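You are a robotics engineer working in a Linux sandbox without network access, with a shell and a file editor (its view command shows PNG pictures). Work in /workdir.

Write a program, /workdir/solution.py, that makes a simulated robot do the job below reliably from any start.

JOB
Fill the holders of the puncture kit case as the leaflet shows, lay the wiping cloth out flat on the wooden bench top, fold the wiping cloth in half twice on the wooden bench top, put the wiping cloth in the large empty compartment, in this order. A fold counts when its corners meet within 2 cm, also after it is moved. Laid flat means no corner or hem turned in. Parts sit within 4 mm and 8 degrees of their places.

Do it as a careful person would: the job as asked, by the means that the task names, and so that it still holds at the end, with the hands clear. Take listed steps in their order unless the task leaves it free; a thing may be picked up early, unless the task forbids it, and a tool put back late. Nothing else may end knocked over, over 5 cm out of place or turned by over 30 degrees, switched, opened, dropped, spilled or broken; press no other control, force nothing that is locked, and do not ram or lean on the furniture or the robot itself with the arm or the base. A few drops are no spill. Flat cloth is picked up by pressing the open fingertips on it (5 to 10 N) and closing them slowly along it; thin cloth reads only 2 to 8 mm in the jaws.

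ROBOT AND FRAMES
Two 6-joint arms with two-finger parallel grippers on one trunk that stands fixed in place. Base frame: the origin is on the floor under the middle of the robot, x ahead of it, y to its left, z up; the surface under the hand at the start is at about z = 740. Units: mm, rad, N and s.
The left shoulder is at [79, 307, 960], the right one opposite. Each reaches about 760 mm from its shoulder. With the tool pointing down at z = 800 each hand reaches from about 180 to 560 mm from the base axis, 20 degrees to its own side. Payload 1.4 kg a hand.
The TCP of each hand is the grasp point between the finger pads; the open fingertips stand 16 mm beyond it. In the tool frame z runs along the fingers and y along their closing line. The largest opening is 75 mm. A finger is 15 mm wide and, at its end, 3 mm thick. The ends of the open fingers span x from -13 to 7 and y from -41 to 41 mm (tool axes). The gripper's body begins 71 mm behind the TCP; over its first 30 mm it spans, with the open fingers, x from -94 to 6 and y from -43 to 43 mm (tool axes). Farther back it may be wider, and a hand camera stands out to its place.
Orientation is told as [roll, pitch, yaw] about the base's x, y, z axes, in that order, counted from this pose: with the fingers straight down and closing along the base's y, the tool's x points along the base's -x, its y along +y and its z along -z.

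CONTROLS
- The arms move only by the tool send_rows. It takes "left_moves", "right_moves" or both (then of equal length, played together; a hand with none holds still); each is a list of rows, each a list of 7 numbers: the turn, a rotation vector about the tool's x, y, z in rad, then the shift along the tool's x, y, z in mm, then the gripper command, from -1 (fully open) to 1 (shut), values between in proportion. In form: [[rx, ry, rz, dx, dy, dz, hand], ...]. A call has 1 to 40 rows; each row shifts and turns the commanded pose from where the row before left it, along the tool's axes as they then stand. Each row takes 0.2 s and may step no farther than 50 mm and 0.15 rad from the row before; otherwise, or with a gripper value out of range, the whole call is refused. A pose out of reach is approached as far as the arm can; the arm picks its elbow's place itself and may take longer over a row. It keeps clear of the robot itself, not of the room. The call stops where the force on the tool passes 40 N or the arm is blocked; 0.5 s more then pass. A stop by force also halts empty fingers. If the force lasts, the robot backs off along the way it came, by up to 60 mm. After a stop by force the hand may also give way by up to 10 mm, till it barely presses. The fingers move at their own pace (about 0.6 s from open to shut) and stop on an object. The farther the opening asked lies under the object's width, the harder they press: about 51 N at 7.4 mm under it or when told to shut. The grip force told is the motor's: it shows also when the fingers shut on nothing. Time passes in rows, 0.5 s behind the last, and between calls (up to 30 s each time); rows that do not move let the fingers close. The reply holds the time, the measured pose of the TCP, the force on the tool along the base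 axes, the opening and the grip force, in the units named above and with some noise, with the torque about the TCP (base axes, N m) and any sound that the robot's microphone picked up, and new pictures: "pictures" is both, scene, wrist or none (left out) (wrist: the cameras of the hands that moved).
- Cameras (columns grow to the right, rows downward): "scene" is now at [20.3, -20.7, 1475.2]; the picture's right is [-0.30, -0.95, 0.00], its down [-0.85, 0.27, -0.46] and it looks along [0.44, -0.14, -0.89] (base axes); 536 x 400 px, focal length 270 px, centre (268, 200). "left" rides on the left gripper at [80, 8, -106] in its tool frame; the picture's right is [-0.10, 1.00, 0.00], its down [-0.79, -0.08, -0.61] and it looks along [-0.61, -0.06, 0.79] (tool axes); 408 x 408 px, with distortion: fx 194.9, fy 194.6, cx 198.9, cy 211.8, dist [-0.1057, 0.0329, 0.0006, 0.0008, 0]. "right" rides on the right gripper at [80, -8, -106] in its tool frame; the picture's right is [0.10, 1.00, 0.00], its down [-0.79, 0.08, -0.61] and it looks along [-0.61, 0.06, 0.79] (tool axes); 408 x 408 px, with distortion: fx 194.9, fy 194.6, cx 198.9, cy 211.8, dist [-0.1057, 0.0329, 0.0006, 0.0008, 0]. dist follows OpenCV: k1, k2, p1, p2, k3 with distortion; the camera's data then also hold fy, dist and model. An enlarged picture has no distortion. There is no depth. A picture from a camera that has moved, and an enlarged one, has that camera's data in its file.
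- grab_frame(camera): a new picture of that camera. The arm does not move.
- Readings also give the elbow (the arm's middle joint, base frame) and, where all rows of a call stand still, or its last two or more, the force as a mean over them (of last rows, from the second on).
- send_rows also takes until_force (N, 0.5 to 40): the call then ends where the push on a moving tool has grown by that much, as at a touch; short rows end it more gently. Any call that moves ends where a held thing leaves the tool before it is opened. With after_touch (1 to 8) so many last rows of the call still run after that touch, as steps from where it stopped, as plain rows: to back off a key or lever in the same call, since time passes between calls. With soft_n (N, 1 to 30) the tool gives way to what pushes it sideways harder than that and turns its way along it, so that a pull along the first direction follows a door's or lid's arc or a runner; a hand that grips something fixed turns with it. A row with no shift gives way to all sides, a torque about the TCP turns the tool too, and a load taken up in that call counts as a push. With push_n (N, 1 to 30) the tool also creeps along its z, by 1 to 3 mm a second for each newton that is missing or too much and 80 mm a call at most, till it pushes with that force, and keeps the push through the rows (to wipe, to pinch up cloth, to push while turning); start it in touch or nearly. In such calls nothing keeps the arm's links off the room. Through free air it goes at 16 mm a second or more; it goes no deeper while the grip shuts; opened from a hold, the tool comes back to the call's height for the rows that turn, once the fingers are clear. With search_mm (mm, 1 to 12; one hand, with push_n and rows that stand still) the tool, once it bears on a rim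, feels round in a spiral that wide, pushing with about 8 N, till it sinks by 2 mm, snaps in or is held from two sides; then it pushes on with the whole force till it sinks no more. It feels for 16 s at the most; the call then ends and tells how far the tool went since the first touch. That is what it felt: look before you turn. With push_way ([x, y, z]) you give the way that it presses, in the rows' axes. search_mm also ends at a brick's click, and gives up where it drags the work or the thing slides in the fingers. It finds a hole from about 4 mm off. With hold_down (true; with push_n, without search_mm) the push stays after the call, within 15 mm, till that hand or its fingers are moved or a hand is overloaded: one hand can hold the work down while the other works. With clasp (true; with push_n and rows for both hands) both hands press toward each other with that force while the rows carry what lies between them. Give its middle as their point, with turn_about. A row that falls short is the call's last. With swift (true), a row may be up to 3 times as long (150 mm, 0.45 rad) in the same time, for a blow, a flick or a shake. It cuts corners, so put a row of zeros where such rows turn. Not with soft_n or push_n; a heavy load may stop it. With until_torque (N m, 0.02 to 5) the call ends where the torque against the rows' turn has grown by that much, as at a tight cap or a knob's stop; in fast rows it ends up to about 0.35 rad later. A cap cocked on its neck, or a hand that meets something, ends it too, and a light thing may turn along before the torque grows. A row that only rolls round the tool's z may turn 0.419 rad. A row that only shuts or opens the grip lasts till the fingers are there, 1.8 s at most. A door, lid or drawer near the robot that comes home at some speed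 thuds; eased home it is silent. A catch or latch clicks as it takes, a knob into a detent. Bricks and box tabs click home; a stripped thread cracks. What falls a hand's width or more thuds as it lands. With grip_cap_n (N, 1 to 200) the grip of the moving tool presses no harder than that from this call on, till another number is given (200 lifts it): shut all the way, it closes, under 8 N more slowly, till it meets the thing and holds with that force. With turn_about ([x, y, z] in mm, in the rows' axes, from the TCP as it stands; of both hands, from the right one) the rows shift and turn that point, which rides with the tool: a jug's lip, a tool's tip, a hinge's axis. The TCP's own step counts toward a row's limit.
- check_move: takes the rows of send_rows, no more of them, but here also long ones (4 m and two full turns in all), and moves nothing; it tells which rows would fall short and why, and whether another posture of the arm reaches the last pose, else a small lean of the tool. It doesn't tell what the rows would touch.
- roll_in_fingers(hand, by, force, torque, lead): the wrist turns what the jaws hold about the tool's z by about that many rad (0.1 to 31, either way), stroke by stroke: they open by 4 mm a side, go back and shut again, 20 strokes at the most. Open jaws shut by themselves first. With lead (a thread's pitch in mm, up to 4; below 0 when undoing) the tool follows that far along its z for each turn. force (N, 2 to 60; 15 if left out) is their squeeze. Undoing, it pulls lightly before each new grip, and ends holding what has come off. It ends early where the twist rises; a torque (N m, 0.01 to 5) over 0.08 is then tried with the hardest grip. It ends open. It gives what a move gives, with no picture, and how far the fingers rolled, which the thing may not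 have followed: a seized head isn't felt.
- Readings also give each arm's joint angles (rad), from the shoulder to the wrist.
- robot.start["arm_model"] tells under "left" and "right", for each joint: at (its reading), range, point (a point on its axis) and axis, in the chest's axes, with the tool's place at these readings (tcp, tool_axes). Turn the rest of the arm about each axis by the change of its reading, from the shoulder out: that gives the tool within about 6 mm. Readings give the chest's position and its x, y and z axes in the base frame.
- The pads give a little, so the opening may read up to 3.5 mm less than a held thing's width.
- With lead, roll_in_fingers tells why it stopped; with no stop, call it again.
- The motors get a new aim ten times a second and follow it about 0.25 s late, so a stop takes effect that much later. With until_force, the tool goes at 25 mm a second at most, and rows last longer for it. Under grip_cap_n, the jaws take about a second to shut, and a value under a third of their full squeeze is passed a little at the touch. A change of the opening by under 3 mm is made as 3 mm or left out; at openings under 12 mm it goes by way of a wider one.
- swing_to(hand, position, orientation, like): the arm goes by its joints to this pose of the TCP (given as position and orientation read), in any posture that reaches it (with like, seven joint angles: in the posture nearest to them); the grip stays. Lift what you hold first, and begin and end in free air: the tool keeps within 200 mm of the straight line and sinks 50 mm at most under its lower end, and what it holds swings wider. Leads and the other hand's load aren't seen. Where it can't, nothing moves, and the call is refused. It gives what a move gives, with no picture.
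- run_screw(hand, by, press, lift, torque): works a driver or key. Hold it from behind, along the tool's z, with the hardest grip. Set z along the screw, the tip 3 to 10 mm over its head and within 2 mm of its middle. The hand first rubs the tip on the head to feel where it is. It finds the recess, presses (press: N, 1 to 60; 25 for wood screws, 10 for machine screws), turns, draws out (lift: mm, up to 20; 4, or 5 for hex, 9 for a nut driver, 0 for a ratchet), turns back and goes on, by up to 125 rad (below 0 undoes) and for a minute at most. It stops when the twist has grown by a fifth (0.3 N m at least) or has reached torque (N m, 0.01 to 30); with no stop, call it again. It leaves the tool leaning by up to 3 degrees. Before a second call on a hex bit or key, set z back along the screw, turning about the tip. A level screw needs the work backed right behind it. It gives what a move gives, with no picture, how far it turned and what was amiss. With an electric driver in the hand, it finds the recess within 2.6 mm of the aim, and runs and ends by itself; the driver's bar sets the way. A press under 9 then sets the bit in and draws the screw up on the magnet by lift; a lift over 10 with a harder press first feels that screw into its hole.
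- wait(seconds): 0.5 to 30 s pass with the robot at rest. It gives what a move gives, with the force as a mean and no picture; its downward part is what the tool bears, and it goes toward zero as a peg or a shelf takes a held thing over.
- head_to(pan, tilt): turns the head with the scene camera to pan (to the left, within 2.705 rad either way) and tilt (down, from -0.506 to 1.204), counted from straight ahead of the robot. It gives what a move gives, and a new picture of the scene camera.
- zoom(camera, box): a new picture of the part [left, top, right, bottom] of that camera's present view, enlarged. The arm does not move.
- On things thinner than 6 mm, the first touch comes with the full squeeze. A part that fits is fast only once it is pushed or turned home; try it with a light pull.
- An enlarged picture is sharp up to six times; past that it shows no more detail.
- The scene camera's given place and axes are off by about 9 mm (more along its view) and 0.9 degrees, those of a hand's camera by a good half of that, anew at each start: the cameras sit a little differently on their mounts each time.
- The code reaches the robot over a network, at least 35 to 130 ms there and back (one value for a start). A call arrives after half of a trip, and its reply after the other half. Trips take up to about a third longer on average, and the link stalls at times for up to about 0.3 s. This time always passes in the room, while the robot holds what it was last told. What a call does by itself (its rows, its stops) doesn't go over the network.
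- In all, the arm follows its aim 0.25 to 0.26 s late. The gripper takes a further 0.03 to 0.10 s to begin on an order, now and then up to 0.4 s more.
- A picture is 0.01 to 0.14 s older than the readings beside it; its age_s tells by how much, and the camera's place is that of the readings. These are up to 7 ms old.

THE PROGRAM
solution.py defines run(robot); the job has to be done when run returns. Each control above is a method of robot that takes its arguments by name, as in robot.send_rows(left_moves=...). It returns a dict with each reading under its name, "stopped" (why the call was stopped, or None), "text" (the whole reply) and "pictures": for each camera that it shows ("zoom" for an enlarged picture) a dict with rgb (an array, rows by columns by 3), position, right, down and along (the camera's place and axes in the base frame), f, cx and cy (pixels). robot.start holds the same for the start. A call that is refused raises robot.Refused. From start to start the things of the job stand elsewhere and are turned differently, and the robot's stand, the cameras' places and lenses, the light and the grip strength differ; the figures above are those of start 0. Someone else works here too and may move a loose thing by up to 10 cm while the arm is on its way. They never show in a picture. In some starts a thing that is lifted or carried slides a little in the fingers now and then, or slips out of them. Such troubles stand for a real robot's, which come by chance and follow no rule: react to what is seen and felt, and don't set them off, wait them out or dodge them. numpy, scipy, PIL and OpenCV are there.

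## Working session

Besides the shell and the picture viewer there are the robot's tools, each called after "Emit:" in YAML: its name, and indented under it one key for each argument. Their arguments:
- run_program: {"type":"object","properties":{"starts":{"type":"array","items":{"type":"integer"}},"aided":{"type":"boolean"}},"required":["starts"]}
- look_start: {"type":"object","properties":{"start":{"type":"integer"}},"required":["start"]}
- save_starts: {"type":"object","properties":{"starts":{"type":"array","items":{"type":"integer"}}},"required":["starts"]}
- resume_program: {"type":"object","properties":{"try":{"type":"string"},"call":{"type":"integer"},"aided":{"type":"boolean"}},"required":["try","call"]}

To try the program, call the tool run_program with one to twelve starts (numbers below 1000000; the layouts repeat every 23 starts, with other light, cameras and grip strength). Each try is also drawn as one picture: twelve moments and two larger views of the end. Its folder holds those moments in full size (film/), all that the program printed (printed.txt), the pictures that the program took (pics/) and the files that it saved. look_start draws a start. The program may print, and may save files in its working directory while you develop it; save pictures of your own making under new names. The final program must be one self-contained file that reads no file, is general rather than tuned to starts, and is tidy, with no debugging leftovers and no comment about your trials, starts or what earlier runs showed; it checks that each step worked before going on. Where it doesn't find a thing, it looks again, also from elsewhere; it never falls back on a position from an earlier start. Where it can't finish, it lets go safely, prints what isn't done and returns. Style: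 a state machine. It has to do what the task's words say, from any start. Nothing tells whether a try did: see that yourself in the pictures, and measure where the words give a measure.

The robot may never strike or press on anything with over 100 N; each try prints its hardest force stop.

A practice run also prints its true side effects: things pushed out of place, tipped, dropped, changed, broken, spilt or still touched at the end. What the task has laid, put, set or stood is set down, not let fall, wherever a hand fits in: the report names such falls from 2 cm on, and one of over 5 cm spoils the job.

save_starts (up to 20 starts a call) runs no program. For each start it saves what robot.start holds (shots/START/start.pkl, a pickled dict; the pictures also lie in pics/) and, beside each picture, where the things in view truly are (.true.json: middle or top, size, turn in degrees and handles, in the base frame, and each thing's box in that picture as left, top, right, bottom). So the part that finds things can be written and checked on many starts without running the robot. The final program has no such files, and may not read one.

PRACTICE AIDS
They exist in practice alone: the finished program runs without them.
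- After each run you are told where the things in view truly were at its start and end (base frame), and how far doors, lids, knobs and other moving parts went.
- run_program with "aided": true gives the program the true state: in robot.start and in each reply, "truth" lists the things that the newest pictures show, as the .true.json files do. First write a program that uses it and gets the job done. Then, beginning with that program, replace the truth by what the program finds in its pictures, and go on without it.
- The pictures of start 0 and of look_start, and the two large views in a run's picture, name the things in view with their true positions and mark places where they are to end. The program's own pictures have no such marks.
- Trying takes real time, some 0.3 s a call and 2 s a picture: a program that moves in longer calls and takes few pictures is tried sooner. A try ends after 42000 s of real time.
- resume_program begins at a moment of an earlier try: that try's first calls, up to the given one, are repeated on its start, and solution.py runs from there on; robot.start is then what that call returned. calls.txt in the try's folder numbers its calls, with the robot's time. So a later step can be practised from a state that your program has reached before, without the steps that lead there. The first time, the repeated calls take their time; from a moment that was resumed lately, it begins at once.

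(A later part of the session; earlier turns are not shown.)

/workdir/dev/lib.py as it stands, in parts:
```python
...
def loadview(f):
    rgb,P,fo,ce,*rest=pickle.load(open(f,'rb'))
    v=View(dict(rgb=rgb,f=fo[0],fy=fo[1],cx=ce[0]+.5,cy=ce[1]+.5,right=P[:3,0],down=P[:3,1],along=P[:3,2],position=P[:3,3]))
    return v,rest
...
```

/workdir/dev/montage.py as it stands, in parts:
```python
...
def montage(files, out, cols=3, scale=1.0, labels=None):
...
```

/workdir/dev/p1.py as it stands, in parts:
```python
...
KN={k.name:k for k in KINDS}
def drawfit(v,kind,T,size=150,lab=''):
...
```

```bash
cd /workdir && cat src/80_job.py src/82_planner.py
```

```text
# ----------------------------------------------------------------------------- the job

HEAD_POSES = ((0.0, 1.1), (-0.4, 1.0), (0.4, 1.0))


class Bench:
    """Finds the case with the scene camera and calibrates the arms on it."""

    def __init__(self, rig):
        self.rig, self.calibration = rig, rig.calibration

    def find_case(self):
        """Search the bench for the case and measure its pose anew."""
        for pan, tilt in HEAD_POSES:
            rough = spot_case(self.rig.turn_head(pan, tilt))
            if rough is None:
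                continue
            view = self.rig.zoom_on(apply(rough, CASE_SHELL), 25)
            fits = [fit_case(view, stepped(rough, [0, 0, flip, 0, 0, 0]), (20, 12, 8, 6)) for flip in (0, np.pi)]
            T, info, share = fit_case_widely(view, max(fits, key=lambda fit: fit[2])[0], 0.01)
            trace("find_case", [f[2] for f in fits], share)
            if share > 0.45:
                self.calibration.move_case(T)
                if self.calibration.see_case("scene", view, T, info):
                    return
        raise Setback("the case was not found")

    def check_case(self):
        """Make sure that the case is where it was, or find it."""
        if self.sight_case("scene", self.rig.zoom_on(apply(self.calibration.case(), CASE_SHELL), 25), 0.005) is None:
            self.find_case()

    def sight_case(self, camera, view, turn=0.02, least=0.5):
        """Fit the case in a view and learn from it; gives its pose there, or None."""
        T, info, share = fit_case_widely(view, self.calibration.case(), turn)
        ok = share > least and self.calibration.see_case(camera, view, T, info)
        trace("sight", camera, share, self.calibration.surprise, step_between(self.calibration.case(), T) * [57, 57, 57, 1, 1, 1])
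        return T if ok else None

    def calibrate(self, hand):
        """Look at the case from poses spread over the hand's work space."""
        rig, views, learnt = self.rig, [], 0
        rig.jaws[hand] = 75.0
        for target in self._viewpoints(hand):
            rig.travel(hand, target, 850.0, 240.0, rest=1)
            views.append(rig.look(hand))
            learnt += self.sight_case(hand, views[-1], 0.08) is not None
        tips = find_fingertips(views, self.calibration.mounts[hand], rig.width(hand))
        trace("mount before", self.calibration.state[Calibration.ARM[hand]][12:18])
        if learnt < 4 or tips is None or not self.calibration.see_fingertips(hand, views[0], tips, rig.width(hand)):
            raise Setback(f"the {hand} arm could not be calibrated")
        trace("mount after", self.calibration.state[Calibration.ARM[hand]], self.calibration.surprise)

    def _viewpoints(self, hand, x=SLOT_X):
        holders = apply(self.calibration.case(), [x, 0, 0])
        toward = bearing(hand, holders)
        wishes = [(0.0, 0.0, 930, 30), (0.9, 0.0, 880, 60), (1.5, 0.3, 860, 20), (0.3, 0.45, 870, 150),
                  (0.0, -0.2, 850, -40), (-0.7, 0.1, 870, 110), (-1.4, 0.25, 870, 40)]
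        for roll, tilt, z, back in wishes:
            for retreat in np.arange(0, 1.01, 0.05):
                yaw = toward + roll * (1 - 0.8 * retreat)
                point = holders - rot(EZ * yaw) @ EX * back - rot(EZ * toward) @ EX * 300 * retreat
                T = tool_pose([max(point[0], 270), point[1], z], yaw, tilt + 0.5 * retreat, toward)
                if reach_margin(hand, T) > 0.05:
                    yield T
                    break

    def slide_case(self, goal):
        """Push the case over the bench by a side wall, until its middle is at a place."""
        rig, hand = self.rig, "right"
        for _ in range(4):
            case = self.calibration.case()
            way = at_height(goal, BENCH_Z) - case[:3, 3]
            if np.linalg.norm(way) < 20:
                return
            grip = self._wall_grip(hand, case, way)
            rig.jaws[hand] = 18.0
            rig.travel(hand, shifted(grip, EZ * 45), 850.0, rest=1)
            seen = self.sight_case(hand, rig.look(hand))
            if seen is None:
                self.refind_case(hand)
                continue
            grip = seen @ inverse(case) @ grip
            rig.go({hand: [grip]}, 70)
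            rig.set_jaws(hand, 0.0, grip_cap_n=200)
            start = rig.at(hand)
            rig.move({hand: [shifted(grip, way + unit(way) * 8)]}, 80, loaded=True)
            trace("slid", rig.width(hand), rig.force(hand))
            moved = rig.at(hand)[:3, 3] - start[:3, 3]
            rig.work_jaws(hand, 18.0, rig.at(hand))
            self.calibration.move_case(shifted(case, moved))
            self.refind_case(hand)
        raise Setback("the case did not slide into place")

    def _wall_grip(self, hand, case, way):
        yaw = heading(case[:3, 0] * np.sign(case[0, 0]))
        for tilt in np.arange(0.0, 0.72, 0.06):
            for side in (-1, 1):
                grip = tool_pose(apply(case, [-22, 98 * side, 23]), yaw, tilt)
                if min(self.rig.margin(hand, shifted(grip, d), 15) for d in (EZ * 45, way)) > 0.12:
                    return grip
        raise Setback("the case is out of reach")

    def refind_case(self, hand):
        """Measure the case's pose from above with a hand, or else search for it."""
        self.rig.travel(hand, next(self._viewpoints(hand, 0)), 850.0, rest=1)
        if self.sight_case(hand, self.rig.look(hand), 0.06) is None:
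            self.rig.park(*HANDS)
            self.find_case()


Grasp = namedtuple("Grasp", "cost hand tool hold")  # hold: the part's pose in the tool's frame
NO_GRASP = Grasp(np.inf, None, None, None)


class Planner:
    """Chooses how to grip a part, and whether it has to be set down and gripped anew on its way."""
    TILTS = np.arange(-0.9, 0.95, 0.1)

    def __init__(self, rig, layout, part, seat, held):
        self.least = -2.5 if held else 0.3  # the room asked for the fingers as they set the part down
        self.rig, self.layout, self.part, self.kind, self.seat = rig, layout, part, part.kind, seat
        self.clutter, self.walls = layout.clutter(part), layout.walls()

    def strain(self, hand, T, least=0.3):
        """What speaks against a pose of a hand around the part; infinite if it cannot be taken."""
        if joint_margin(hand, T) < -0.05 or deck_margin(T) < -30:
            return np.inf
        opening = self.kind.width + 6
        outer = np.r_[apply(T, np.concatenate(finger_solids(opening))), apply(T, PALM) - EZ * 4,
                      apply(T, [CAMERA - EZ * 12]) - EZ * 28]
        room = hand_clearance(T, opening, self.clutter)
        if min((outer[:, 2] - self.layout.ground(outer)).min(), hand_clearance(T, opening, self.walls), room + 2) < least:
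            return np.inf
        reading = self.rig.calibration.reading_for(hand, T)
        margin = min(joint_margin(hand, shifted(reading, EZ * z)) for z in (0, 35))
        if margin < 0.06 or deck_margin(reading) < -20:
            return np.inf
        return (3 * T[2, 0] ** 2 + 6 * T[2, 1] ** 2 + 4 * max(0.25 - margin, 0)
                + (max(7 - room, 0) / 4) ** 2 + max(12 - deck_margin(reading), 0) / 15
                + 0.05 * joints(hand, T)[5] ** 2 + np.linalg.norm(T[:3, 3] - ARM_BASE[hand]) / 1000)

    def grasps(self, T):
        """For each hand and each way of holding a part at a pose, the best grasp."""
        best = {}
        for variant in self.kind.variants(T):
            point = apply(variant, self.kind.grip) - EZ * self.kind.sink
            for closing in variant[:3, 1] * np.array([[1]] if self.kind.is_round else [[1], [-1]]):
                sway = np.clip(np.arcsin(closing[2]), -0.3, 0.3)
                if abs(closing[2]) > 0.9:
                    closing, sway = np.cross(variant[:3, 0], closing), 0.0
                for tilt, hand in product(self.TILTS, HANDS):
                    tool = tips_pose(point, heading(closing) - np.pi / 2, tilt, sway)
                    tips = apply(tool, np.concatenate(finger_solids(self.kind.width + 10)))
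                    tool[2, 3] += np.clip((self.layout.ground(tips) + 1.5 - tips[:, 2]).max(), 0, 6)
                    hold = inverse(tool) @ variant
                    key = hand, tuple(np.round(hold[:3, ::2].ravel(), 2))
                    best[key] = min(best.get(key, NO_GRASP), Grasp(self.strain(hand, tool), hand, tool, hold), key=by_first)
        return sorted((grasp for grasp in best.values() if np.isfinite(grasp.cost)), key=by_first)

    def placing(self, grasp, T, slack=0.0):
        """The best way to bring a part that is held so to a pose, or to lean off it by some slack."""
        options = []
        for variant in self.kind.variants(T):
            tool = variant @ inverse(grasp.hold)
            sway = turn_between(tool[:3, 1], level(heading(tool[:3, 1])))
            sway = unit(sway) * min(np.linalg.norm(sway), 0.05 + 2 * slack + (0.2 + 2.5 * slack) * (self.kind is LEVER))
            lean = turn_between(tool[:3, 2], -EZ)
            lean = unit(lean) * np.clip(np.linalg.norm(lean) - 0.6, 0, slack * (self.kind is GLUE))
            tool = turned_about(tool, sway + lean, T[:3, 3])
            tool[2, 3] += apply(T, self.kind.corners)[:, 2].min() - apply(tool @ grasp.hold, self.kind.corners)[:, 2].min()
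            options.append(grasp._replace(cost=self.strain(grasp.hand, tool, self.least), tool=tool))
        return min(options, key=by_first)

    def seating(self, grasp):
        placing = self.placing(grasp, self.seat)
        return placing if placing.tool[2, 2] < -0.74 else NO_GRASP

    def rests(self):
        """Poses in which the part could be set down, the handiest first."""
        kind, layout = self.kind, self.layout
        others = cKDTree(np.r_[self.clutter, self.walls][:, :2])
        spots = level_grid(layout.board[:3, 3] + [60, -170, 0], 270, 27.0, 0).reshape(-1, 3)
        spots = spots[(spots[:, 0] > 280) & (spots[:, 0] < 500)]
        room = np.minimum(others.query(spots[:, :2])[0], 80)
        between = (self.part.place + self.seat[:3, 3]) / 2
        order = np.argsort(np.linalg.norm(spots[:, :2] - [360, between[1]], axis=1) - 3 * room)
        for spot in spots[order]:
            for yaw in np.radians([0] if kind.spins_freely(kind.stances[0]) else np.arange(0, 360, 30)):
                T = kind.resting(kind.stances[0], yaw, at_height(spot, layout.ground(spot)))
                foot = (apply(T, kind.cloud)[:, None] + circle(9, 0, 6)).reshape(-1, 3)
                if np.ptp(layout.ground(foot)) == 0 and others.query(foot[:, :2])[0].min() > 4 and not layout.on_pegs(foot):
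                    yield T

    def detours(self, grasps):
        """Ways by a resting place: their cost, the first grasp and its placing there."""
        finals, ways = self.grasps(self.seat)[:12:2], []
        for count, rest in enumerate(self.rests()):
            onward = min((final.cost + self.placing(final, rest).cost for final in finals), default=np.inf)
            for grasp in grasps if np.isfinite(onward) else ():
                placing = self.placing(grasp, rest, 0.14)
                if np.isfinite(placing.cost):
                    ways.append((2.5 + grasp.cost + placing.cost + onward, grasp, placing))
            if count > (3 if self.kind.spins_freely(rest) else 30) * (1 if ways else 8):
                break
        return sorted(ways, key=by_first)

    def first_grasps(self):
        """Grasps of the part where it lies that lead to its holder, the best first."""
        T = self.part.pose
        lean = self.kind.lean(T)
        if np.linalg.norm(lean) < 0.06:
            T = turned_about(T, lean, T[:3, 3])
        grasps = self.grasps(T)
        ways = [(grasp.cost + 1.5 * self.seating(grasp).cost, grasp) for grasp in grasps]
        if min((cost for cost, _ in ways), default=np.inf) > 5:
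            ways += [way[:2] for way in self.detours(grasps)]
        best = {id(grasp): grasp._replace(cost=cost) for cost, grasp in sorted(ways, key=by_first, reverse=True)}
        return sorted((grasp for grasp in best.values() if np.isfinite(grasp.cost)), key=by_first)
```

```bash
cd /workdir && cat src/83_filler.py src/10_arm.py
```

```text
class Filler:
    """Finds the parts and seats them in their holders."""
    SQUEEZE, PRESS = 25.0, 4.0

    def __init__(self, rig, bench):
        self.rig, self.bench, self.layout = rig, bench, Layout(rig.calibration)
        self.seated = set()  # of (kind, number of the holder)
        self.holder = self.part = self.grasp = None

    # Looking

    def survey(self):
        """Measure the case, the parts, the board and the cloth with the scene camera."""
        rig, layout = self.rig, self.layout
        rig.park(*HANDS)
        self.bench.check_case()
        covered = spot_cloth(rig.turn_head(*HEAD_POSES[0]))
        layout.cloth = np.zeros((0, 3)) if covered is None else covered
        case = layout.case()[:3, 3]
        views = [rig.zoom_on([370, case[1] + aside, BENCH_Z], 215) for aside in (330, 20)]
        layout.parts = self._parts_in(views)
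        loose = [part.place for part in layout.parts if outside(layout.case(), CASE_HALF, part.place) > 0]
        near = np.mean(loose or [[320, case[1] + 280, 0]], 0) if layout.board is None else layout.board[:3, 3]
        board = spot_board(views[0], near)
        if board is not None:
            moved = layout.board is None or np.linalg.norm(board[:3, 3] - near) > 6
            layout.board = board
            if moved:
                layout.parts = self._parts_in(views)
        if layout.board is None:
            raise Setback("the parts board was not found")
        self.seated = {holder for holder in self.seated if self._part_in(holder)}
        trace("survey", [(p.kind.name[-3:], int(p.place[0]), int(p.place[1]), round(p.score, 2)) for p in layout.parts], board is None)

    def _parts_in(self, views, known=()):
        parts = []
        for kind in KINDS:
            own = [part for part in known if part.kind is kind]
            for part in sorted((p for view in views for p in self.layout.find(view, kind)), key=lambda p: -p.score):
                if all(np.linalg.norm(part.place - p.place) > 16 for p in own + parts):
                    own.append(part)
            parts += own[:len(kind.seats)]
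        return parts

    def _part_in(self, holder):
        seat = self.layout.seat(*holder)[:3, 3]
        return next((p for p in self.layout.parts if p.kind is holder[0] and np.linalg.norm(p.place - seat) < 16), None)

    def _other_views(self):
        """Views of what the deck hides from the scene camera, and of the rest of the bench."""
        rig, y = self.rig, self.layout.board[1, 3]
        for aside in (70, -70, 210, -210):
            hand = "left" if y + aside > -30 else "right"
            rig.park(other(hand))
            rig.jaws[hand] = 75.0
            rig.travel(hand, tool_pose([275, y + aside, 850], 0.0, -0.35), rest=1)
            yield rig.look(hand)
        rig.park(*HANDS)
        for pan, tilt in HEAD_POSES:
            wide = rig.turn_head(pan, tilt)
            for corner in product((0, 0.275, 0.55), (0.1, 0.35)):
                yield rig.zoom("scene", np.r_[corner, np.add(corner, 0.45)] * np.tile(wide.size, 2))

    def choose(self):
        """Take on the next empty holder and a part for it; False if all are filled."""
        empty = [(kind, k) for kind in KINDS for k in range(len(kind.seats)) if (kind, k) not in self.seated]
        if not empty:
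            return False
        kind, views = empty[0][0], self._other_views()
        for looks, view in enumerate(chain([None], views)):
            if view is not None:
                self.layout.parts = self._parts_in([view], self.layout.parts)
            placed = [self._part_in(holder) for holder in self.seated]
            free = [part for part in self.layout.parts if part.kind is kind and part not in placed]
            if free and (looks >= 2 or self.seated or len(self.layout.parts) == len(empty)):
                pairs = product([holder for holder in empty if holder[0] is kind], free)
                self.holder, self.part = min(pairs, key=lambda pair: self._awkwardness(*pair))
                return True
        raise Setback(f"no {kind.name} was found")

    def _awkwardness(self, holder, part):
        if self._part_in(holder):
            return -1 if self._part_in(holder) is part else 9
        return part.kind.misfit(part.pose, self.layout.seat(*holder))[1]

    def _planner(self):
        return Planner(self.rig, self.layout, self.part, self.layout.seat(*self.holder), self.holds())

    def _look_at_part(self, hand, T):
        """Measure the part anew from about this pose of a hand."""
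        rig, part = self.rig, self.part
        T = shifted(T, EX * max(195 - apply(T, CAMERA)[0], 25 - deck_margin(T), 0))
        while hand_clearance(T, 75.0, self.layout.clutter()) < 10:
            T = rig.raised(hand, T, T[2, 3] + 5)
        rig.park(other(hand))
        rig.jaws[hand] = 75.0
        rig.travel(hand, T, 835.0, rest=1)
        view = rig.zoom_on(apply(part.pose, part.kind.corners), 28, hand)
        found = self.layout.find(view, part.kind, part.place)
        trace_fit("look", view, part.kind, found[0].pose if found else part.pose)
        if not found:
            raise Setback(f"the {part.kind.name} is not where it was seen")
        nearest = min(found, key=lambda p: np.linalg.norm(p.place - part.place))
        trace("look", part.kind.name, nearest.score, nearest.place - part.place, part.kind.misfit(nearest.pose, part.pose)[1], np.linalg.norm(part.kind.lean(nearest.pose)))
        part.pose = nearest.pose

    def _look_from_aside(self):
        """A lever shows only from the side which end is its tip."""
        options = []
        for hand, turn, tilt in product(HANDS, np.radians(np.r_[50:131:20, -130:-49:20]), (0.3, 0.45, 0.6)):
            T = tool_pose(self.part.place, heading(self.part.pose[:3, 0]) + turn, tilt) @ pose(UPRIGHT, [-12, 0, -65])
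            options.append((abs(np.cos(turn)) + tilt + 10 * max(0.25 - self.rig.margin(hand, T, 10), 0), hand, T))
        self._look_at_part(*min(options, key=by_first)[1:])

    # Picking

    def pick(self):
        """Grip the chosen part, lift it and see how it is held."""
        rig, part, grasp = self.rig, self.part, None
        if part.kind is LEVER:
            self._look_from_aside()
        for _ in range(4):
            before, grasp = grasp, self._best_grasp(grasp)
            if before and before.hand == grasp.hand and self._change(before, grasp) < 1:
                break
            self._look_at_part(grasp.hand, shifted(grasp.tool, EZ * 35))
        hand, tool, width = grasp.hand, grasp.tool, np.ptp(apply(grasp.hold, part.kind.corners)[:, 1])
        trace("GRASP", part.kind.name, hand, grasp.cost, "yaw", heading(-tool[:3, 0]), "tilt", -tool[2, 0], "sway", tool[2, 1])
        rig.jaws[hand] = width + np.clip(hand_clearance(tool, width, self.layout.clutter(part)), 7, 14)
        rig.go({hand: [pose(tool[:3, :3], at_height(tool[:3, 3], rig.at(hand)[2, 3])), shifted(tool, EZ * 25)]}, 80, rest=1)
        rig.ease(hand, shifted(tool, EZ * 5), 2.0, 12.0)
        rig.ease(hand, tool, 0.7, 3.0)
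        rig.set_jaws(hand, 0.0, loaded=True, grip_cap_n=self.SQUEEZE)
        hold = inverse(rig.at(hand)) @ tool @ grasp.hold
        hold[1, 3] = 0
        if abs(hold[2, 1]) < 0.1:
            hold = turned_about(hold, turn_between(hold[:3, 1], EY * np.sign(hold[1, 1])), hold[:3, 3])
        self.grasp = grasp._replace(hold=hold)
        trace("gripped", rig.width(hand), width, rig.at(hand)[:3, 3] - tool[:3, 3])
        if abs(rig.width(hand) - width) > 7:
            raise Setback(f"the {part.kind.name} was not gripped")
        rig.go({hand: [shifted(tool, EZ * 25)]}, 70)

    @staticmethod
    def _change(before, grasp):
        return np.linalg.norm(step_between(before.tool, grasp.tool) / ([0.45] * 3 + [20] * 3))

    def _best_grasp(self, before):
        """The best grasp that the robot can take, with a liking for the one chosen before."""
        grasps = self._planner().first_grasps()
        if before:
            grasps.sort(key=lambda g: g.cost + 0.5 * min(self._change(before, g) + 2 * (g.hand != before.hand), 2))
        for grasp in grasps[:15]:
            way = [shifted(grasp.tool, by) for by in ([40, 0, 35], EZ * 35, EZ * 18, -EX * 3)]
            if deck_margin(grasp.tool) > 35 or self.rig.can_go(grasp.hand, way):
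                return grasp
        raise Setback(f"there is no way to grip the {self.part.kind.name}")

    def holds(self):
        return self.grasp is not None and self.rig.width(self.grasp.hand) > 6

    def _see_hold(self, margin=20):
        """Measure how the part sits in the fingers; gives the view."""
        rig, kind, (_, hand, _, hold) = self.rig, self.part.kind, self.grasp
        if not self.holds():
            raise Setback(f"the {kind.name} slipped from the fingers")
        tool = rig.at(hand)
        view = rig.zoom_on(apply(tool @ hold, kind.corners), margin, hand)
        to_part = np.kron(np.eye(2), hold[:3, :3].T)
        info = to_part @ spread_info([0.012, 0.012, 0.02], [1.2, 0.6, 0.8]) @ to_part.T
        fits = [fit_part(view, kind, tool @ hold, info, CLOSE[1:])]
        for turn, along, out in product((0, -0.35, 0.35), (0, -9, 9), (0, 7)):
            slid = tool @ shifted(turned_about(hold, EY * turn, TIPS), [along, 0, out])
            T, score = fit_part(view, kind, slid, info / 60, CLOSE)
            fits.append((T, score - 0.09))
            if fits[0][1] > 0.6:
                break
        T, score = max(fits, key=itemgetter(1))
        trace("hold", score, fits[0][1], (inverse(tool) @ T)[:3, 3] - hold[:3, 3], kind.misfit(T, tool @ hold)[1] * 57, rig.width(hand))
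        trace_fit("hold", view, kind, T)
        if score < 0.4:
            raise Setback(f"the {kind.name} cannot be made out in the fingers")
        self.grasp = self.grasp._replace(hold=inverse(tool) @ T)
        return view

    # Placing

    def _carry(self, target):
        """Bring the part to a pose of the hand, no higher than what lies on the way demands."""
        rig, (_, hand, _, hold) = self.rig, self.grasp
        things = np.r_[self.layout.clutter(self.part), self.layout.walls()]
        tree, load, start = cKDTree(things), apply(hold, self.part.kind.cloud), rig.at(hand)
        for height in np.arange(BENCH_Z + 50, BENCH_Z + 140, 10):
            ends = [rig.raised(hand, T, height) for T in (start, target)]
            clear = [shifted(T, EX * max(25 - deck_margin(T), 0)) for T in ends]
            path = [ends[0], clear[0]] + rig.route(hand, clear[1], 0.0, clear[0]) + [ends[1]]
            passed = [stepped(a, step_between(a, b) * share) for a, b in zip(path, path[1:]) for share in np.arange(8) / 7]
            if all(min(hand_clearance(T, rig.width(hand), things), tree.query(apply(T, load))[0].min()) > 12 for T in passed):
                break
        rig.go({hand: path + [target]}, 120, rest=1)

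    def place(self):
        """Seat the held part, or else set it down where it can be gripped better."""
        self._see_hold()
        planner = self._planner()
        seating = planner.seating(self.grasp)
        ways = planner.detours([self.grasp._replace(cost=0)]) if seating.cost > 3 else []
        trace("PLACE", seating.cost, ways and ways[0][0])
        if ways and ways[0][0] < 1.5 * seating.cost:
            self._carry(shifted(ways[0][2].tool, EZ * 25))
            self._set_down(ways[0][2].tool)
        elif np.isfinite(seating.cost):
            self._carry(shifted(seating.tool, EZ * 30))
            self._seat(seating.tool)
        else:
            raise Setback(f"the {self.part.kind.name} cannot be placed as it is held")

    def _set_down(self, tool):
        hand = self.grasp.hand
        self.rig.move({hand: [shifted(tool, EZ * 5), pressing(hand, tool, 2.0)]}, 40, loaded=True)
        self._release(12.0)

    def _release(self, play):
        rig, hand = self.rig, self.grasp.hand
        here = rig.at(hand)
        rig.move({hand: [here]}, 40, loaded=True)
        rig.work_jaws(hand, max(rig.width(hand), self.part.kind.width) + play, here)
        self.grasp = None
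        rig.move({hand: [shifted(here, EZ * 35)]}, 70, rest=1)

    def put_back(self):
        """Set down whatever part is held, where it was taken."""
        if self.holds():
            if np.linalg.norm(self.rig.at(self.grasp.hand)[:2, 3] - self.grasp.tool[:2, 3]) > 10:
                self._carry(shifted(self.grasp.tool, EZ * 25))
            self._set_down(self.grasp.tool)
        self.grasp = None

    def _without_parts(self, view):
        view = copy(view)
        view.clear = view.clear.copy()
        view.hide([apply(self.layout.seat(*holder), holder[0].corners) for holder in self.seated]
                  + [apply(self.part.pose, self.part.kind.corners)], 2)
        return view

    def _see_case(self, view, guess):
        """The case's pose in a close view."""
        view = self._without_parts(view)
        T, _, share = fit_case_widely(view, guess, 0.015, 0.6)
        trace("case", share, step_between(guess, T) * [57, 57, 57, 1, 1, 1], level=2)
        trace_case(view, T)
        return T if share > 0.3 else guess

    def _aim(self, case):
        """The case's pose as the hand's camera shows it, and the pose of the hand that seats the part."""
        view, (kind, number) = self._see_hold(45), self.holder
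        tool = self.rig.at(self.grasp.hand)
        T = self.part.pose = tool @ self.grasp.hold
        case = self._see_case(view, case)
        seat = case @ kind.seats[number]
        axis = 2 if kind.is_round else 0
        return case, shifted(turned_about(tool, turn_between(T[:3, axis], seat[:3, axis]), T[:3, 3]), seat[:3, 3] - T[:3, 3])

    def _seat(self, target):
        rig, hand, (kind, number) = self.rig, self.grasp.hand, self.holder
        known = self.layout.case()
        self.part.pose = rig.at(hand) @ self.grasp.hold
        case = self.bench.sight_case(hand, self._without_parts(rig.look(hand)), least=0.35)
        if case is None:
            raise Setback("the case is not where it was seen")
        target = case @ inverse(known) @ target
        for attempt in range(4):
            rig.move({hand: [shifted(target, EZ * 13)]}, 60, rest=1)
            case, target = self._aim(case)
            rig.ease(hand, shifted(target, EZ * 2), 0.5, 2.0)
            trace("over", rig.at(hand)[:3, 3] - target[:3, 3])
            rig.move({hand: [pressing(hand, target, self.PRESS)]}, 30, rest=1, loaded=True)
            trace("SEAT", kind.name, attempt, rig.at(hand)[:3, 3] - target[:3, 3])
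            if rig.at(hand)[2, 3] - target[2, 3] > 2.2:
                rig.send({hand: rig.still(hand, 3)}, push_n=8, search_mm=4, push_way=[float(x) for x in -rig.at(hand)[2, :3]])
                trace("SEARCHED", rig.at(hand)[:3, 3] - target[:3, 3])
            if rig.at(hand)[2, 3] - target[2, 3] < 2.2:
                break
        self._release(6.0)
        rig.calibration.unsettle_case()
        above = rig.raised(hand, target, target[2, 3] + 50 + 15 * (kind is GLUE))
        ahead = shifted(above, unit(above[:3, 0] * [-1, -1, 0]) * 35)
        rig.jaws[hand] = 75.0
        rig.go({hand: [ahead if rig.margin(hand, ahead) > 0.05 else above]}, rest=1)
        self.part.pose = case @ kind.seats[number]
        view = rig.zoom_on(apply(self.part.pose, kind.corners), 45, hand)
        seat = self._see_case(view, case) @ kind.seats[number]
        T, score = fit_part(view, kind, seat, spread_info(0.08, 3), CLOSE)
        distance, angle = kind.misfit(T, seat)
        trace("CHECK", kind.name, score, case[:3, :3].T @ (T[:3, 3] - seat[:3, 3]), angle * 57, true_part(kind, number))
        trace_fit("check", view, kind, T)
        if score < 0.4 or distance > 3.2 or angle > 0.11:
            raise Setback(f"the {kind.name} does not sit in its holder")
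        self.seated.add(self.holder)

# ----------------------------------------------------------------------------- the arms

DOWN = np.diag([-1.0, 1.0, -1.0])
SIDE = {"left": 1, "right": -1}
ARM_BASE = {hand: np.array([60.0, 300.0 * side, 960.0]) for hand, side in SIDE.items()}
LINKS = np.array([[0, 0, 0], [20, 0, 0], [0, 0, 264], [245, 0, 60], [74, 0, 0], [0, 0, 0]], float)
JOINT_AXES = (EZ, EY, EY, EY, EZ, EX)
FLANGE = pose(rot(EY * np.pi / 2), [166.3, 0, -44])
WRIST = inverse(FLANGE)[:3, 3]
JOINT_RANGE = np.array([[-2.5, 2.5], [-1.53, 2.05], [-1.12, 1.48],
                        [-1.53, 1.53], [-1.53, 1.53], [-2.05, 2.05]])
JOINT_STIFFNESS = np.array([80, 80, 80, 12, 10, 10]) * 1000.0
DECK = np.array([[x, y, 890.0] for x in (-70, 158) for y in (-415, 415)])  # carries the arms
CAMERA = np.array([80.0, 0.0, -106.0])
FINGERTIP = np.array([7.0, 1.7, 15.5])  # in the tool frame, y counted from the pad
TIPS = np.array([1.5, 0.0, 16.0])  # between the ends of the fingers
FINGER = [np.array([[7, 0, 16], [7, 3.2, 16], [-4, 0, 16], [-4, 3.2, 16],
                    [6, 0, -17], [6, 10.5, -17], [-38, 0, -17], [-38, 10.5, -17]], float),
          np.array([[6, 0, -17], [6, 10.5, -17], [-38, 0, -17], [-38, 10.5, -17],
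                    [6, 0, -68], [6, 32, -68], [-80, 0, -68], [-80, 32, -68]], float)]
PALM = np.array([[x, y, z] for x in (-94, 6) for y in (-50, 50) for z in (-62, -125)], float)


def link_frames(hand, q, links=LINKS):
    """The frames of an arm's six links and of its tool."""
    frames = [pose(np.eye(3), ARM_BASE[hand])]
    for axis, angle, link in zip(JOINT_AXES, q, links):
        frames.append(frames[-1] @ pose(rot(axis * angle), link))
    return frames[1:] + [frames[-1] @ FLANGE]


def joints(hand, T):
    """Joint angles for a tool pose; beyond reach, those of the stretched arm."""
    wrist = apply(T, WRIST) - ARM_BASE[hand]
    swing = heading(wrist)
    axes = rot(-EZ * swing) @ T[:3, :3]
    yaw, pitch = np.arcsin(np.clip(axes[1, 2], -1, 1)), np.arctan2(-axes[2, 2], axes[0, 2])
    if pitch < -np.pi / 2:
        pitch += 2 * np.pi
    out = np.hypot(wrist[0], wrist[1]) - 74 * np.cos(pitch) - 20
    up = wrist[2] + 74 * np.sin(pitch)
    upper, fore = 264.0, np.hypot(245, 60)
    bend = np.arccos(np.clip((out ** 2 + up ** 2 - upper ** 2 - fore ** 2) / (2 * upper * fore), -1, 1))
    shoulder = np.arctan2(out, up) - np.arctan2(fore * np.sin(bend), upper + fore * np.cos(bend))
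    elbow = bend + np.arctan2(60, 245) - np.pi / 2
    rest = (rot(EY * pitch) @ rot(EZ * yaw)).T @ axes
    return np.array([swing, shoulder, elbow, pitch - shoulder - elbow, yaw,
                     np.arctan2(rest[2, 1], rest[1, 1])])


def joint_margin(hand, T):
    q = joints(hand, T)
    return min((q - JOINT_RANGE[:, 0]).min(), (JOINT_RANGE[:, 1] - q).min())


def deck_margin(T):
    """About how many mm the wrist, the palm and the camera are from the deck."""
    beyond = apply(T, [WRIST, [-44, 0, -95], CAMERA]) - [170, 0, 860]
    return (np.linalg.norm(np.maximum(beyond[:, ::2], 0), axis=1) - [84, 68, 8]).min()


def reach_margin(hand, T):
    """How far the joints are from their limits, or the hand from the deck; negative if out of reach."""
    return min(joint_margin(hand, T), deck_margin(T) / 100)


def pressing(hand, T, force):
    """The pose to aim at so that the soft arm, held up at T, presses down with that force."""
    q = joints(hand, T)
    frames = link_frames(hand, q)
    torques = [f[:3, :3] @ axis @ np.cross(apply(T, TIPS) - f[:3, 3], -EZ * force)
               for f, axis in zip(frames, JOINT_AXES)]
    return link_frames(hand, q + torques / JOINT_STIFFNESS)[-1] @ inverse(frames[-1]) @ T


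def bearing(hand, point):
    return heading(np.asarray(point)[:2] - ARM_BASE[hand][:2])


def tool_pose(point, yaw, tilt=0.0, toward=None):
    """Fingers down and turned by yaw, then tilted so that they point toward a heading."""
    lean = rot(rot(EZ * (yaw if toward is None else toward)) @ EY * -tilt)
    return pose(lean @ rot(EZ * yaw) @ DOWN, point)


def tips_pose(point, yaw, tilt, sway=0.0):
    """The lowest edge of the shut fingertips at a point; sway leans them along their closing line."""
    R = rot(rot(EZ * yaw) @ EX * sway) @ tool_pose(point, yaw, tilt)[:3, :3]
    return pose(R, point - R @ TIPS + EZ * 5.5 * abs(R[2, 0]))


def finger_solids(opening):
    return [(solid + EY * opening / 2) * [1, side, 1] for solid in FINGER for side in (-1, 1)]


def hand_clearance(T, opening, points):
    """About how far some points stay from a gripper and its camera, up to 30 mm."""
    local = apply(inverse(T), points)
    x, y, z = local.T
    half = np.maximum(opening / 2 + np.interp(z, (-68, -17, 16), (32, 10.5, 3.2)), 50 * (z < -62))
    back = np.interp(z, (-66, -60, -17, 16), (-94, -74, -38, -4))
    body = np.max([np.abs(y) - half, x - 7, 0.7 * (back - x), z - 16], 0)
    return np.minimum(body, np.linalg.norm(local - CAMERA + EZ * 12, axis=1) - 28).min(initial=30)


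PARKED = {hand: tool_pose([270, 320 * side, 1130], 0.1 * side, 0.6) for hand, side in SIDE.items()}
```

```bash
cd /workdir && cat dev/debug.py dev/x.py dev/e9.py dev/f.sh dev/fits.py dev/p1.py dev/p2.py dev/p4.py dev/build.sh dev/shape.py dev/lib.py; ls runs/029_start0
```

```text
import pickle, time, json
np.set_printoptions(precision=2, suppress=True, linewidth=200, legacy='1.25')
_T0 = time.time()
_DBG = {'n': 0, 'clock': 0, 'truth': None, 'pics': 0}
def trace(*a, level=1):
    print(('  ~' if level == 2 else '') + '[%d %.0fs]' % (_DBG['n'], _DBG['clock']), *[round(float(x), 2) if isinstance(x, (float, np.floating)) else x for x in a])
def dump(name, obj):
    pickle.dump(obj, open('%04d_%s.pkl' % (_DBG['n'], name), 'wb'))
def snap(name, rgb):
    cv2.imwrite('%04d_%s.jpg' % (_DBG['n'], name), np.ascontiguousarray(np.clip(rgb, 0, 255).astype(np.uint8)[..., ::-1]))
def thing(n):
    return [t for t in _DBG['truth'] or [] if t['name'] == n]
def true_cloth(tag=''):
    c = thing('wiping cloth')
    if c:
        trace('TRUE cloth', tag, np.array(c[0]['own_corners']).astype(int).tolist(), c[0]['lies_open'], c[0]['top_z'], {k: v for k, v in c[0].items() if k not in ('name', 'centre', 'corners', 'own_corners', 'lies_open', 'top_z')} or '')
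        return np.array(c[0]['own_corners'])
class Spy:
    def __init__(s, robot):
        s._r = robot; s.start = robot.start; s.Refused = robot.Refused; _DBG['truth'] = robot.start.get('truth')
    def __getattr__(s, k):
        f = getattr(s._r, k)
        def g(**a):
            r = f(**a); _DBG['n'] += 1; _DBG['clock'] = r.get('clock', _DBG['clock'])
            if r.get('truth'):
                new = {t['name'] for t in r['truth']}
                _DBG['truth'] = r['truth'] + [t for t in _DBG['truth'] or [] if t['name'] not in new]
            odd = {q: str(v)[:200] for q, v in r.items() if not (q.startswith(('left_', 'right_', 'chest', 'head pan')) or 'joints allow' in q or 'so far' in q or q in ('text', 'clock', 'truth', 'pictures', 'arm_model') or v is None)}
            if odd and k not in ('check_move', 'zoom', 'grab_frame', 'head_to'): trace('NOTE', k, odd.get('stopped', odd))
            return r
        return g
V={}
def _tc():
    c=thing('wiping cloth')
    return apply(_DBG.get('off',np.eye(4)),c[0]['own_corners']) if c else None
def true_near(p):
    k=_tc()
    return '' if k is None else (k-p)[np.linalg.norm(k-p,axis=1).argmin()].astype(int)
def trace_cloth(m):
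    k=_tc();c=thing('wiping cloth')
    trace('CLOTH',m.area//1000,'u',round(m.unevenness,1),'' if k is None else '%.2f top %d '%(c[0]['lies_open'],c[0]['top_z']-740)+('|'.join('%d %d %d'%tuple(p) for p in k-[0,0,740]) if m.area>66000 or V.get('fold') else ''))
    snap('top',m.rgb[::-1,::-1][110:-110,110:-110])
    v=m.view;dump('v',(v.rgb.astype(np.uint8),v.pose,v.focal,v.centre,c,_DBG.get('off')))
def trace_map(m,p):
    im=m.rgb.copy();q=(p-m.grid[0,0]).astype(int);cv2.circle(im,(int(q[1]),int(q[0])),3,(0,255,0),1);snap('map',im[::-1,::-1])
def trace_hand(rig,h):
    if V.get('pics'): snap('hand',rig.zoom(h,[120,140,280,300]).rgb)
def trace_hang(rig):
    if _tc() is None: return
    rig.robot.grab_frame(camera='right')
    trace('HELD',[(h,rig.width(h),true_near(apply(rig.at(h),TIPS)).tolist()) for h in HANDS if rig.jaws[h]==0])
def trace_fit(tag,v,kind,T):
    dump(tag,(v.rgb.astype(np.uint8),v.pose,v.focal,v.centre,v.clear>0,kind.name,T))
def trace_case(v,T):
    dump('case',(v.rgb.astype(np.uint8),v.pose,v.focal,v.centre,v.clear>0,T))
def true_part(kind,k):
    c=thing('puncture kit case')
    if not c: return ''
    C=pose(rot(EZ*np.radians(c[0]['yaw']+90)),[*c[0]['centre'][:2],740])
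    return min([(np.round(apply(inverse(C),t['centre'])-kind.seats[k][:3,3],0).astype(int).tolist(),t['tilt'],int(t['yaw']-c[0]['yaw'])) for t in thing(kind.name)],key=lambda a:np.linalg.norm(a[0]),default='')
# experiment helpers (aided)
class X:
    def __init__(s,robot,state=None):
        s.robot=Spy(robot)
        if state: s.robot.start=s.robot.wait(seconds=0.5)
        s.rig=Rig(s.robot);s.b=Bench(s.rig);s.cal=s.rig.calibration
        if state:
            s.cal.__dict__.update(state['cal']);s.off=state['off'];s.yc=state['yc'];s.rig.jaws=state['jaws'];_DBG['n']+=state['n']
    def save(s,tag):
        dump(tag,dict(cal=s.cal.__dict__,off=s.off,yc=s.yc,jaws=s.rig.jaws,n=_DBG['n'],clock=_DBG['clock'],pos=s.rig.last['left_position']))
    def setup(s):
        rig,b,cal=s.rig,s.b,s.cal
        rig.park(*HANDS);b.find_case()
        b.sight_case('scene',rig.zoom_on(apply(cal.case(),[-90,0,0]),110))
        for h in HANDS: b.calibrate(h);rig.park(h)
        C=cal.case();t=thing('puncture kit case')[0]
        s.off=C@inverse(pose(rot(EZ*np.radians(t['yaw']+90)),[*t['centre'][:2],740]))
        bd=thing('puncture parts board')[0]['centre']
        s.yc=min(0,bd[1]-110-180)
        h='right';sg=np.sign(C[1,1]);p=apply(C,[-22,-98*sg,23]);yaw=heading(C[:3,0]*sg)
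        for tl in np.arange(0.0,0.8,0.05):
            T=tool_pose(p,yaw,tl)
            if min(rig.margin(h,shifted(T,EZ*30)),rig.margin(h,shifted(T,-EY*440)))>0.15: break
        rig.jaws[h]=14;rig.travel(h,shifted(T,EZ*30));rig.go({h:[T]},60);rig.set_jaws(h,0);trace('wall',rig.width(h))
        d=EY*(s.yc-380-C[1,3]-abs(C[1,0])*150)
        rig.go({h:[shifted(T,d)]},80,loaded=True);trace('wall',rig.width(h),rig.force(h));rig.set_jaws(h,14);rig.park(h)
        b.find_case();trace('slid',d,cal.case()[:3,3]-C[:3,3],np.degrees(heading(cal.case()[:3,0])-heading(C[:3,0])))
    def look(s,tag,c=None,r=240):
        v=s.rig.zoom_on(np.array([400,s.yc,740]) if c is None else c,r);snap(tag,v.rgb)
        dump('v',(v.rgb.astype(np.uint8),v.pose,v.focal,v.centre,thing('wiping cloth'),s.off))
        k=true_cloth(tag);return None if k is None else apply(s.off,k)
    def lean(s,h,p,yaw,least=0.0,up=40):
        for tl in np.arange(least,1.1,0.05):
            T=tool_pose(p,yaw,tl)
            if min(s.rig.margin(h,T),s.rig.margin(h,shifted(T,EZ*up)))>0.04: break
        return shifted(T,p-apply(T,[1.5,0,16])+EZ*5.5*abs(np.sin(tl)))
    def pinch(s,h,p,yaw,opening=36,least=0.0,push=7,lift=15,pic=True):
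        rig=s.rig;T=s.lean(h,np.array([p[0],p[1],741.]),yaw,least)
        rig.jaws[h]=opening;rig.travel(h,shifted(T,EZ*40),800);rig.go({h:[shifted(T,EZ*6)]},80)
        rows=rig.still(h,5)+[[0.]*6+[1-w/37.5] for w in np.linspace(opening,0,9)[1:]]
        rig.jaws[h]=0;st=rig.send({h:rows},push_n=push,push_way=[float(x) for x in -T[2,:3]])
        trace('pinch',h,st,rig.width(h),rig.at(h)[:3,3]-T[:3,3],rig.force(h))
        rig.go({h:[shifted(T,EZ*lift)]},60);trace(' lifted',rig.width(h))
        if pic: snap('hand',rig.zoom(h,[130,150,270,290]).rgb)
        return T
def run(robot):
    try: main(robot)
    except Exception as e:
        import traceback;print('CRASH',repr(e),[(f.name,f.lineno) for f in traceback.extract_tb(e.__traceback__)])
    finally: print(' '*2500)
def main(robot):
    x=X(robot);rig,b,cal=x.rig,x.b,x.cal
    rig.park(*HANDS);b.find_case()
    b.sight_case('scene',rig.zoom_on(apply(cal.case(),[-90,0,0]),110))
    for h in HANDS: b.calibrate(h);rig.park(h)
    f=Filler(rig,b);bad=0
    for k in range(13):
        try:
            f.survey()
            if not f.choose(): trace('DONE');break
            f.pick();f.place()
        except Setback as e:
            trace('SETBACK',e);f.put_back();bad+=1
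            if 'does not sit' in str(e): f.seated.add(f.holder)
            elif bad>4: break
#!/bin/bash
cd /workdir; for d in "$@"; do echo "== $d"; grep "SETBACK\|CRASH\|SEA\|CHECK\|DONE\|stopped" $d/printed.txt | sed -E 's/^\[([0-9]*) [0-9]*s\]/\1/; s/tyre |gas |patch |spoke |glue //; s/([0-9]\.[0-9])[0-9]/\1/g; s/ +/ /g; s/\[ /[/g; s/ \]/]/g; s/,//g; s/[0-9]* SEAT [a-z]* //; s/[0-9]* SEARCHED /s/; s/CHECK //' | awk '/^[0-9] \[|^s\[/{a=a" "$0;next}{print $0" "a;a=""}' | uniq -f1| cut -c1-${W:-170}; done
# fits.py size cols files...
exec(open('/workdir/dev/p1.py').read())
size,cols=int(sys.argv[1]),int(sys.argv[2]);ims=[];L=[]
for f in sys.argv[3:]:
    v,r=loadview(f);v.clear=r[0].astype(np.float32);im=bgr(v.rgb);T=r[-1]
    im[morph(r[0],cv2.MORPH_GRADIENT,1)]=(0,255,0)
    k=size/max(im.shape[:2]);im=cv2.resize(im,None,fx=k,fy=k,interpolation=cv2.INTER_AREA)
    E=part_edges(v,KN[r[1]],T,3) if len(r)==3 else [wall_edges(v,T,2)]
    for e in E:
        for p,er in zip(v.project(apply(T,e.points)),e.errors(T)):
            q=((p+.5)*k).astype(int);im[q[1],q[0]]=(255,0,255) if abs(er)<1.2 else (0,0,255)
    ims.append(im);L.append(f.split('start')[1][:-4])
montage(ims,'/workdir/tmp/m.png',cols,1,L)
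exec(open('/workdir/dev/lib.py').read())
KN={k.name:k for k in KINDS}
def drawfit(v,kind,T,size=150,lab=''):
    c=v.project(T[:3,3]);r=(kind.radius+10)*v.scale_at(T[:3,3]);k=size/(2*r)
    M=np.array([[k,0,size/2-k*c[0]],[0,k,size/2-k*c[1]]]);im=cv2.warpAffine(bgr(v.smooth if k<0.8 else v.rgb),M,(size,size))
    eye=apply(inverse(T),v.pose[:3,3])
    for s in kind.solids:
        P,p,n=outline(v,T,s.points,4/k);keep=np.ones(len(P),bool)
        for o in kind.solids: keep&=~o.blocks(P,eye)
        for q in p[keep]:
            q=np.round(M@np.r_[q,1]).astype(int)
            if (q>=0).all() and (q<size).all(): im[q[1],q[0]]=(255,0,255)
    return im
exec(open('/workdir/dev/p1.py').read())
trace=lambda *a,**k:0
ims=[];L=[];errs={k.name:[] for k in KINDS}
for s in range(23,46):
    S=survey(s);v=S['board'];lay=Layout(type('C',(),dict(case=lambda:S['case'])));t=S['get']('puncture parts board')[0]
    lay.board=S['off']@pose(rot(EZ*np.radians(t['yaw']+90)),t['centre']);t0=time.time();out=[]
    for kind in KINDS:
        F=lay.find(v,kind)
        for _,t in S['parts']:
            if t['name']!=kind.name: continue
            c=apply(S['off'],t['centre']);m=[p for p in F if np.linalg.norm(p.place-c)<12]
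            if not m:
                out.append('MISS %s %d'%(kind.name[-5:],c[0]))
                if c[0]>215: ims.append(drawfit(v,kind,pose(np.eye(3),c),110));L.append(f'{s} miss')
                continue
            p=m[0];F.remove(p);a=np.degrees(wrap(heading(p.pose[:3,2 if kind.is_round else 0])-np.radians(t['yaw']+90)))*(not kind.spins_freely(p.pose));tl=np.degrees(np.linalg.norm(kind.lean(p.pose)))
            errs[kind.name].append([np.linalg.norm((p.place-c)[:2]),p.score])
            if abs(a)>10 or (abs(tl-t['tilt'])>12 and kind is not CARTRIDGE): out.append('%s yaw %d tilt %d/%d'%(kind.name[-5:],a,tl,t['tilt']))
        for p in F: out.append('FALSE %s %.2f'%(kind.name[-5:],p.score));ims.append(drawfit(v,kind,p.pose,110));L.append(f'{s} false')
    if out: print(s,'%.0fs'%(time.time()-t0),out)
for n,e in errs.items(): print(n,np.percentile(e,[0,50,100],axis=0).T.ravel())
montage(ims[:24],'tmp/m.png',12,1,L)
exec(open('/workdir/dev/p1.py').read())
import re
ims=[];L=[];out={}
for f in sorted(sum([glob.glob(a+'*/*_check.pkl') for a in sys.argv[1:]],[])):
    v,r=loadview(f);v.clear=r[0].astype(np.float32);k=KN[r[1]];C=loadview(f.replace('check','case'))[1][-1]
    seat=min((C@s for s in k.seats),key=lambda s:np.linalg.norm(s[:3,3]-r[2][:3,3]))
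    n=int(f[-14:-10]);line=[l for l in open(f.rsplit('/',1)[0]+'/printed.txt') if l.startswith(f'[{n} ') and 'CHECK' in l][0]
    tr=eval(line[line.index('(['):]);T,s=fit_part(v,k,seat,spread_info(0.15,4),WIDE[1:])
    e=C[:3,:3].T@(T[:3,3]-seat[:3,3]);out.setdefault(k.name,[]).append('%.1f|%.1f %.1f %.1f %d|%d %d %d %d'%(s,*e,k.misfit(T,seat)[1]*57,*tr[0],tr[1]*(k is not CARTRIDGE)))
    if k in(TIN,KEY): ims.append(drawfit(v,k,T,140));L.append('')
for k,o in out.items(): print(k,' ; '.join(o))
montage(ims[:9],'tmp/m.png',9,1,L)
#!/bin/bash
# usage: build.sh [experiment.py]  (debug build)
cd /workdir; cat src/*.py dev/debug.py $@ > solution.py; python3 -m py_compile solution.py
exec(open('/workdir/dev/p1.py').read())
from scipy.optimize import least_squares
def mk(name,p):
    k=copy(KN[name])
    if name=='tyre lever':
        k.solids=[prism('yellow',2*p[5],(-52,-6),(p[6],-6),(p[6],p[7]),(p[1],p[8]),(p[2],p[3]),(-52,p[4])),prism('yellow',2*p[5],(p[6]-1,-6),(52,-6),(52,p[0]),(p[6]-1,p[7]))]
    if name=='gas cartridge':
        k.solids=[turned("green",(p[0],p[7]),(p[1],p[7])),turned("pale",(-43,0.5),(-42.2,4.2),(-39.8,7.8),(-36.2,10.2),(-32,11),(p[0],11)),turned("pale",(p[1],11),(p[2],11),(p[3],9),(p[4],p[5])),turned("pale",(p[4],p[5]),(43,p[6]))]
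    if name=='patch tin': k.solids=[turned("red",(p[0],p[1]),(10,p[1]),(11,p[2])),turned("red",(-11,p[3]),(p[0],p[3]))]
    if name=='spoke key': k.solids=[turned("black",(-8,p[0]),(p[1],p[0]))]
    if name=='glue bottle': k.solids=[turned("orange",(p[0],p[5]),(p[1],p[5])),turned("orange",(p[3],p[4]),(26,p[4])),turned("pale",(-26,12),(-25,13),(p[0],13)),turned("pale",(p[1],13),(p[2],13),(p[3],p[6]))]
    k.corners=np.concatenate([s.points for s in k.solids]);return k
def refine(name,p,obs):
    p=np.array(p,float);p0=p.copy()
    for it in range(6):
        k=mk(name,p);H=np.eye(len(p))*0.3;g=H@(p-p0);sc=[]
        for o in obs:
            v,T,info=o;T,s=fit_part(v,k,T,info,(3,2,1.5));o[1]=T;sc.append(s)
            if s<0.55: continue
            E=part_edges(v,k,T,4)
            def err(kk,TT):
                out=[]
                for e,sd in zip(E,kk.solids):
                    q=v.project(apply(TT,sd.points));out.append((e.normals@q.T).max(1)-(e.seen*e.normals).sum(1))
                return np.concatenate(out)
            e0=err(k,T);w=np.concatenate([e.weights for e in E])/(1+(e0/1.2)**2)**2
            J=[(err(mk(name,p+0.1*np.eye(len(p))[i]),T)-err(mk(name,p-0.1*np.eye(len(p))[i]),T))/0.2 for i in range(len(p))]
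            J+=[(err(k,stepped(T,n))-err(k,stepped(T,-n)))/(2*n.sum()) for n in np.diag([1e-3]*3+[0.05]*3)]
            J=np.array(J).T;A=J.T*w@J;b=J.T*w@e0;n=len(p);A[n:,n:]+=info*4
            S=A[:n,n:]@np.linalg.inv(A[n:,n:]);H+=A[:n,:n]-S@A[n:,:n];g+=b[:n]-S@b[n:]
        p-=np.clip(np.linalg.solve(H,g),-2.5,2.5)
    print(name,p,np.sqrt(np.diag(np.linalg.inv(H))),np.median(sc),len(obs));return p
P0={'tyre lever':[-2.5,18,-44,5.5,1,8.6,40,-1.5,5.5],'gas cartridge':[-24.5,8.5,16,22,30,4.8,4.5,11],'patch tin':[3,23,22.3,22.5],'spoke key':[16,8],'glue bottle':[-20,3,8,13,8,13,8]}
import glob,sys,pickle,json
sys.path.insert(0,'/workdir/dev')
from montage import montage
for _f in sorted(glob.glob('/workdir/src/*.py'))+['/workdir/dev/debug.py']: exec(compile(open(_f).read(),_f,'exec'))
def loadview(f):
    rgb,P,fo,ce,*rest=pickle.load(open(f,'rb'))
    v=View(dict(rgb=rgb,f=fo[0],fy=fo[1],cx=ce[0]+.5,cy=ce[1]+.5,right=P[:3,0],down=P[:3,1],along=P[:3,2],position=P[:3,3]))
    return v,rest
def truths(s):
    T={}
    for f in sorted(glob.glob(f'/workdir/shots/{s}/pics/*.true.json')):
        d=json.load(open(f)); d=d if isinstance(d,list) else d.get('things',d)
        for t in d: T[(t['name'],tuple(t.get('centre',[0])))]=t
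    return list(T.values())
def bgr(a): return np.ascontiguousarray(np.clip(a,0,255).astype(np.uint8)[...,::-1])
def survey(s):
    d=glob.glob(f'/workdir/runs/02[12]_start{s}')[0];S={}
    def ld(f):
        v,(e,c)=loadview(f);v.clear=c.astype(np.float32);return v,e
    S['scene'],(tr,S['off'],S['case'])=ld(glob.glob(d+'/*_scene.pkl')[0]);S['truth']=tr
    for k in ('heap','board'): S[k]=ld(glob.glob(d+f'/*_{k}.pkl')[0])[0]
    S['parts']=[ld(f) for f in sorted(glob.glob(d+'/*_part.pkl'))]
    S['get']=lambda n:[t for t in tr if t['name']==n]
    return S
0046_look.pkl
0049_look.pkl
0062_hold.pkl
0066_case.pkl
0066_hold.pkl
0081_case.pkl
0081_check.pkl
0089_look.pkl
0097_look.pkl
0105_look.pkl
0113_look.pkl
0121_look.pkl
0124_look.pkl
calls.txt
film
film.png
pics
printed.txt
solution.py
```

```bash
cd /workdir && cat > dev/p5.py <<'E'
exec(open('/workdir/dev/p1.py').read())
# p5.py kindsuffix tag size cols dirs
ims=[];L=[]
for f in sorted(sum([glob.glob(a+'*/*_%s.pkl'%sys.argv[2]) for a in sys.argv[5:]],[])):
    v,r=loadview(f);k=KN[r[1]]
    if not any(k.name.endswith(s) for s in sys.argv[1].split(',')): continue
    ims.append(drawfit(v,k,r[2],int(sys.argv[3])));L.append(f.split('start')[1][:-4].split('_')[0])
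montage(ims,'tmp/m.png',int(sys.argv[4]),1,L)
E
python3 dev/p5.py tin,key check 220 7 runs/028 runs/029
```

```text
(no output)
```

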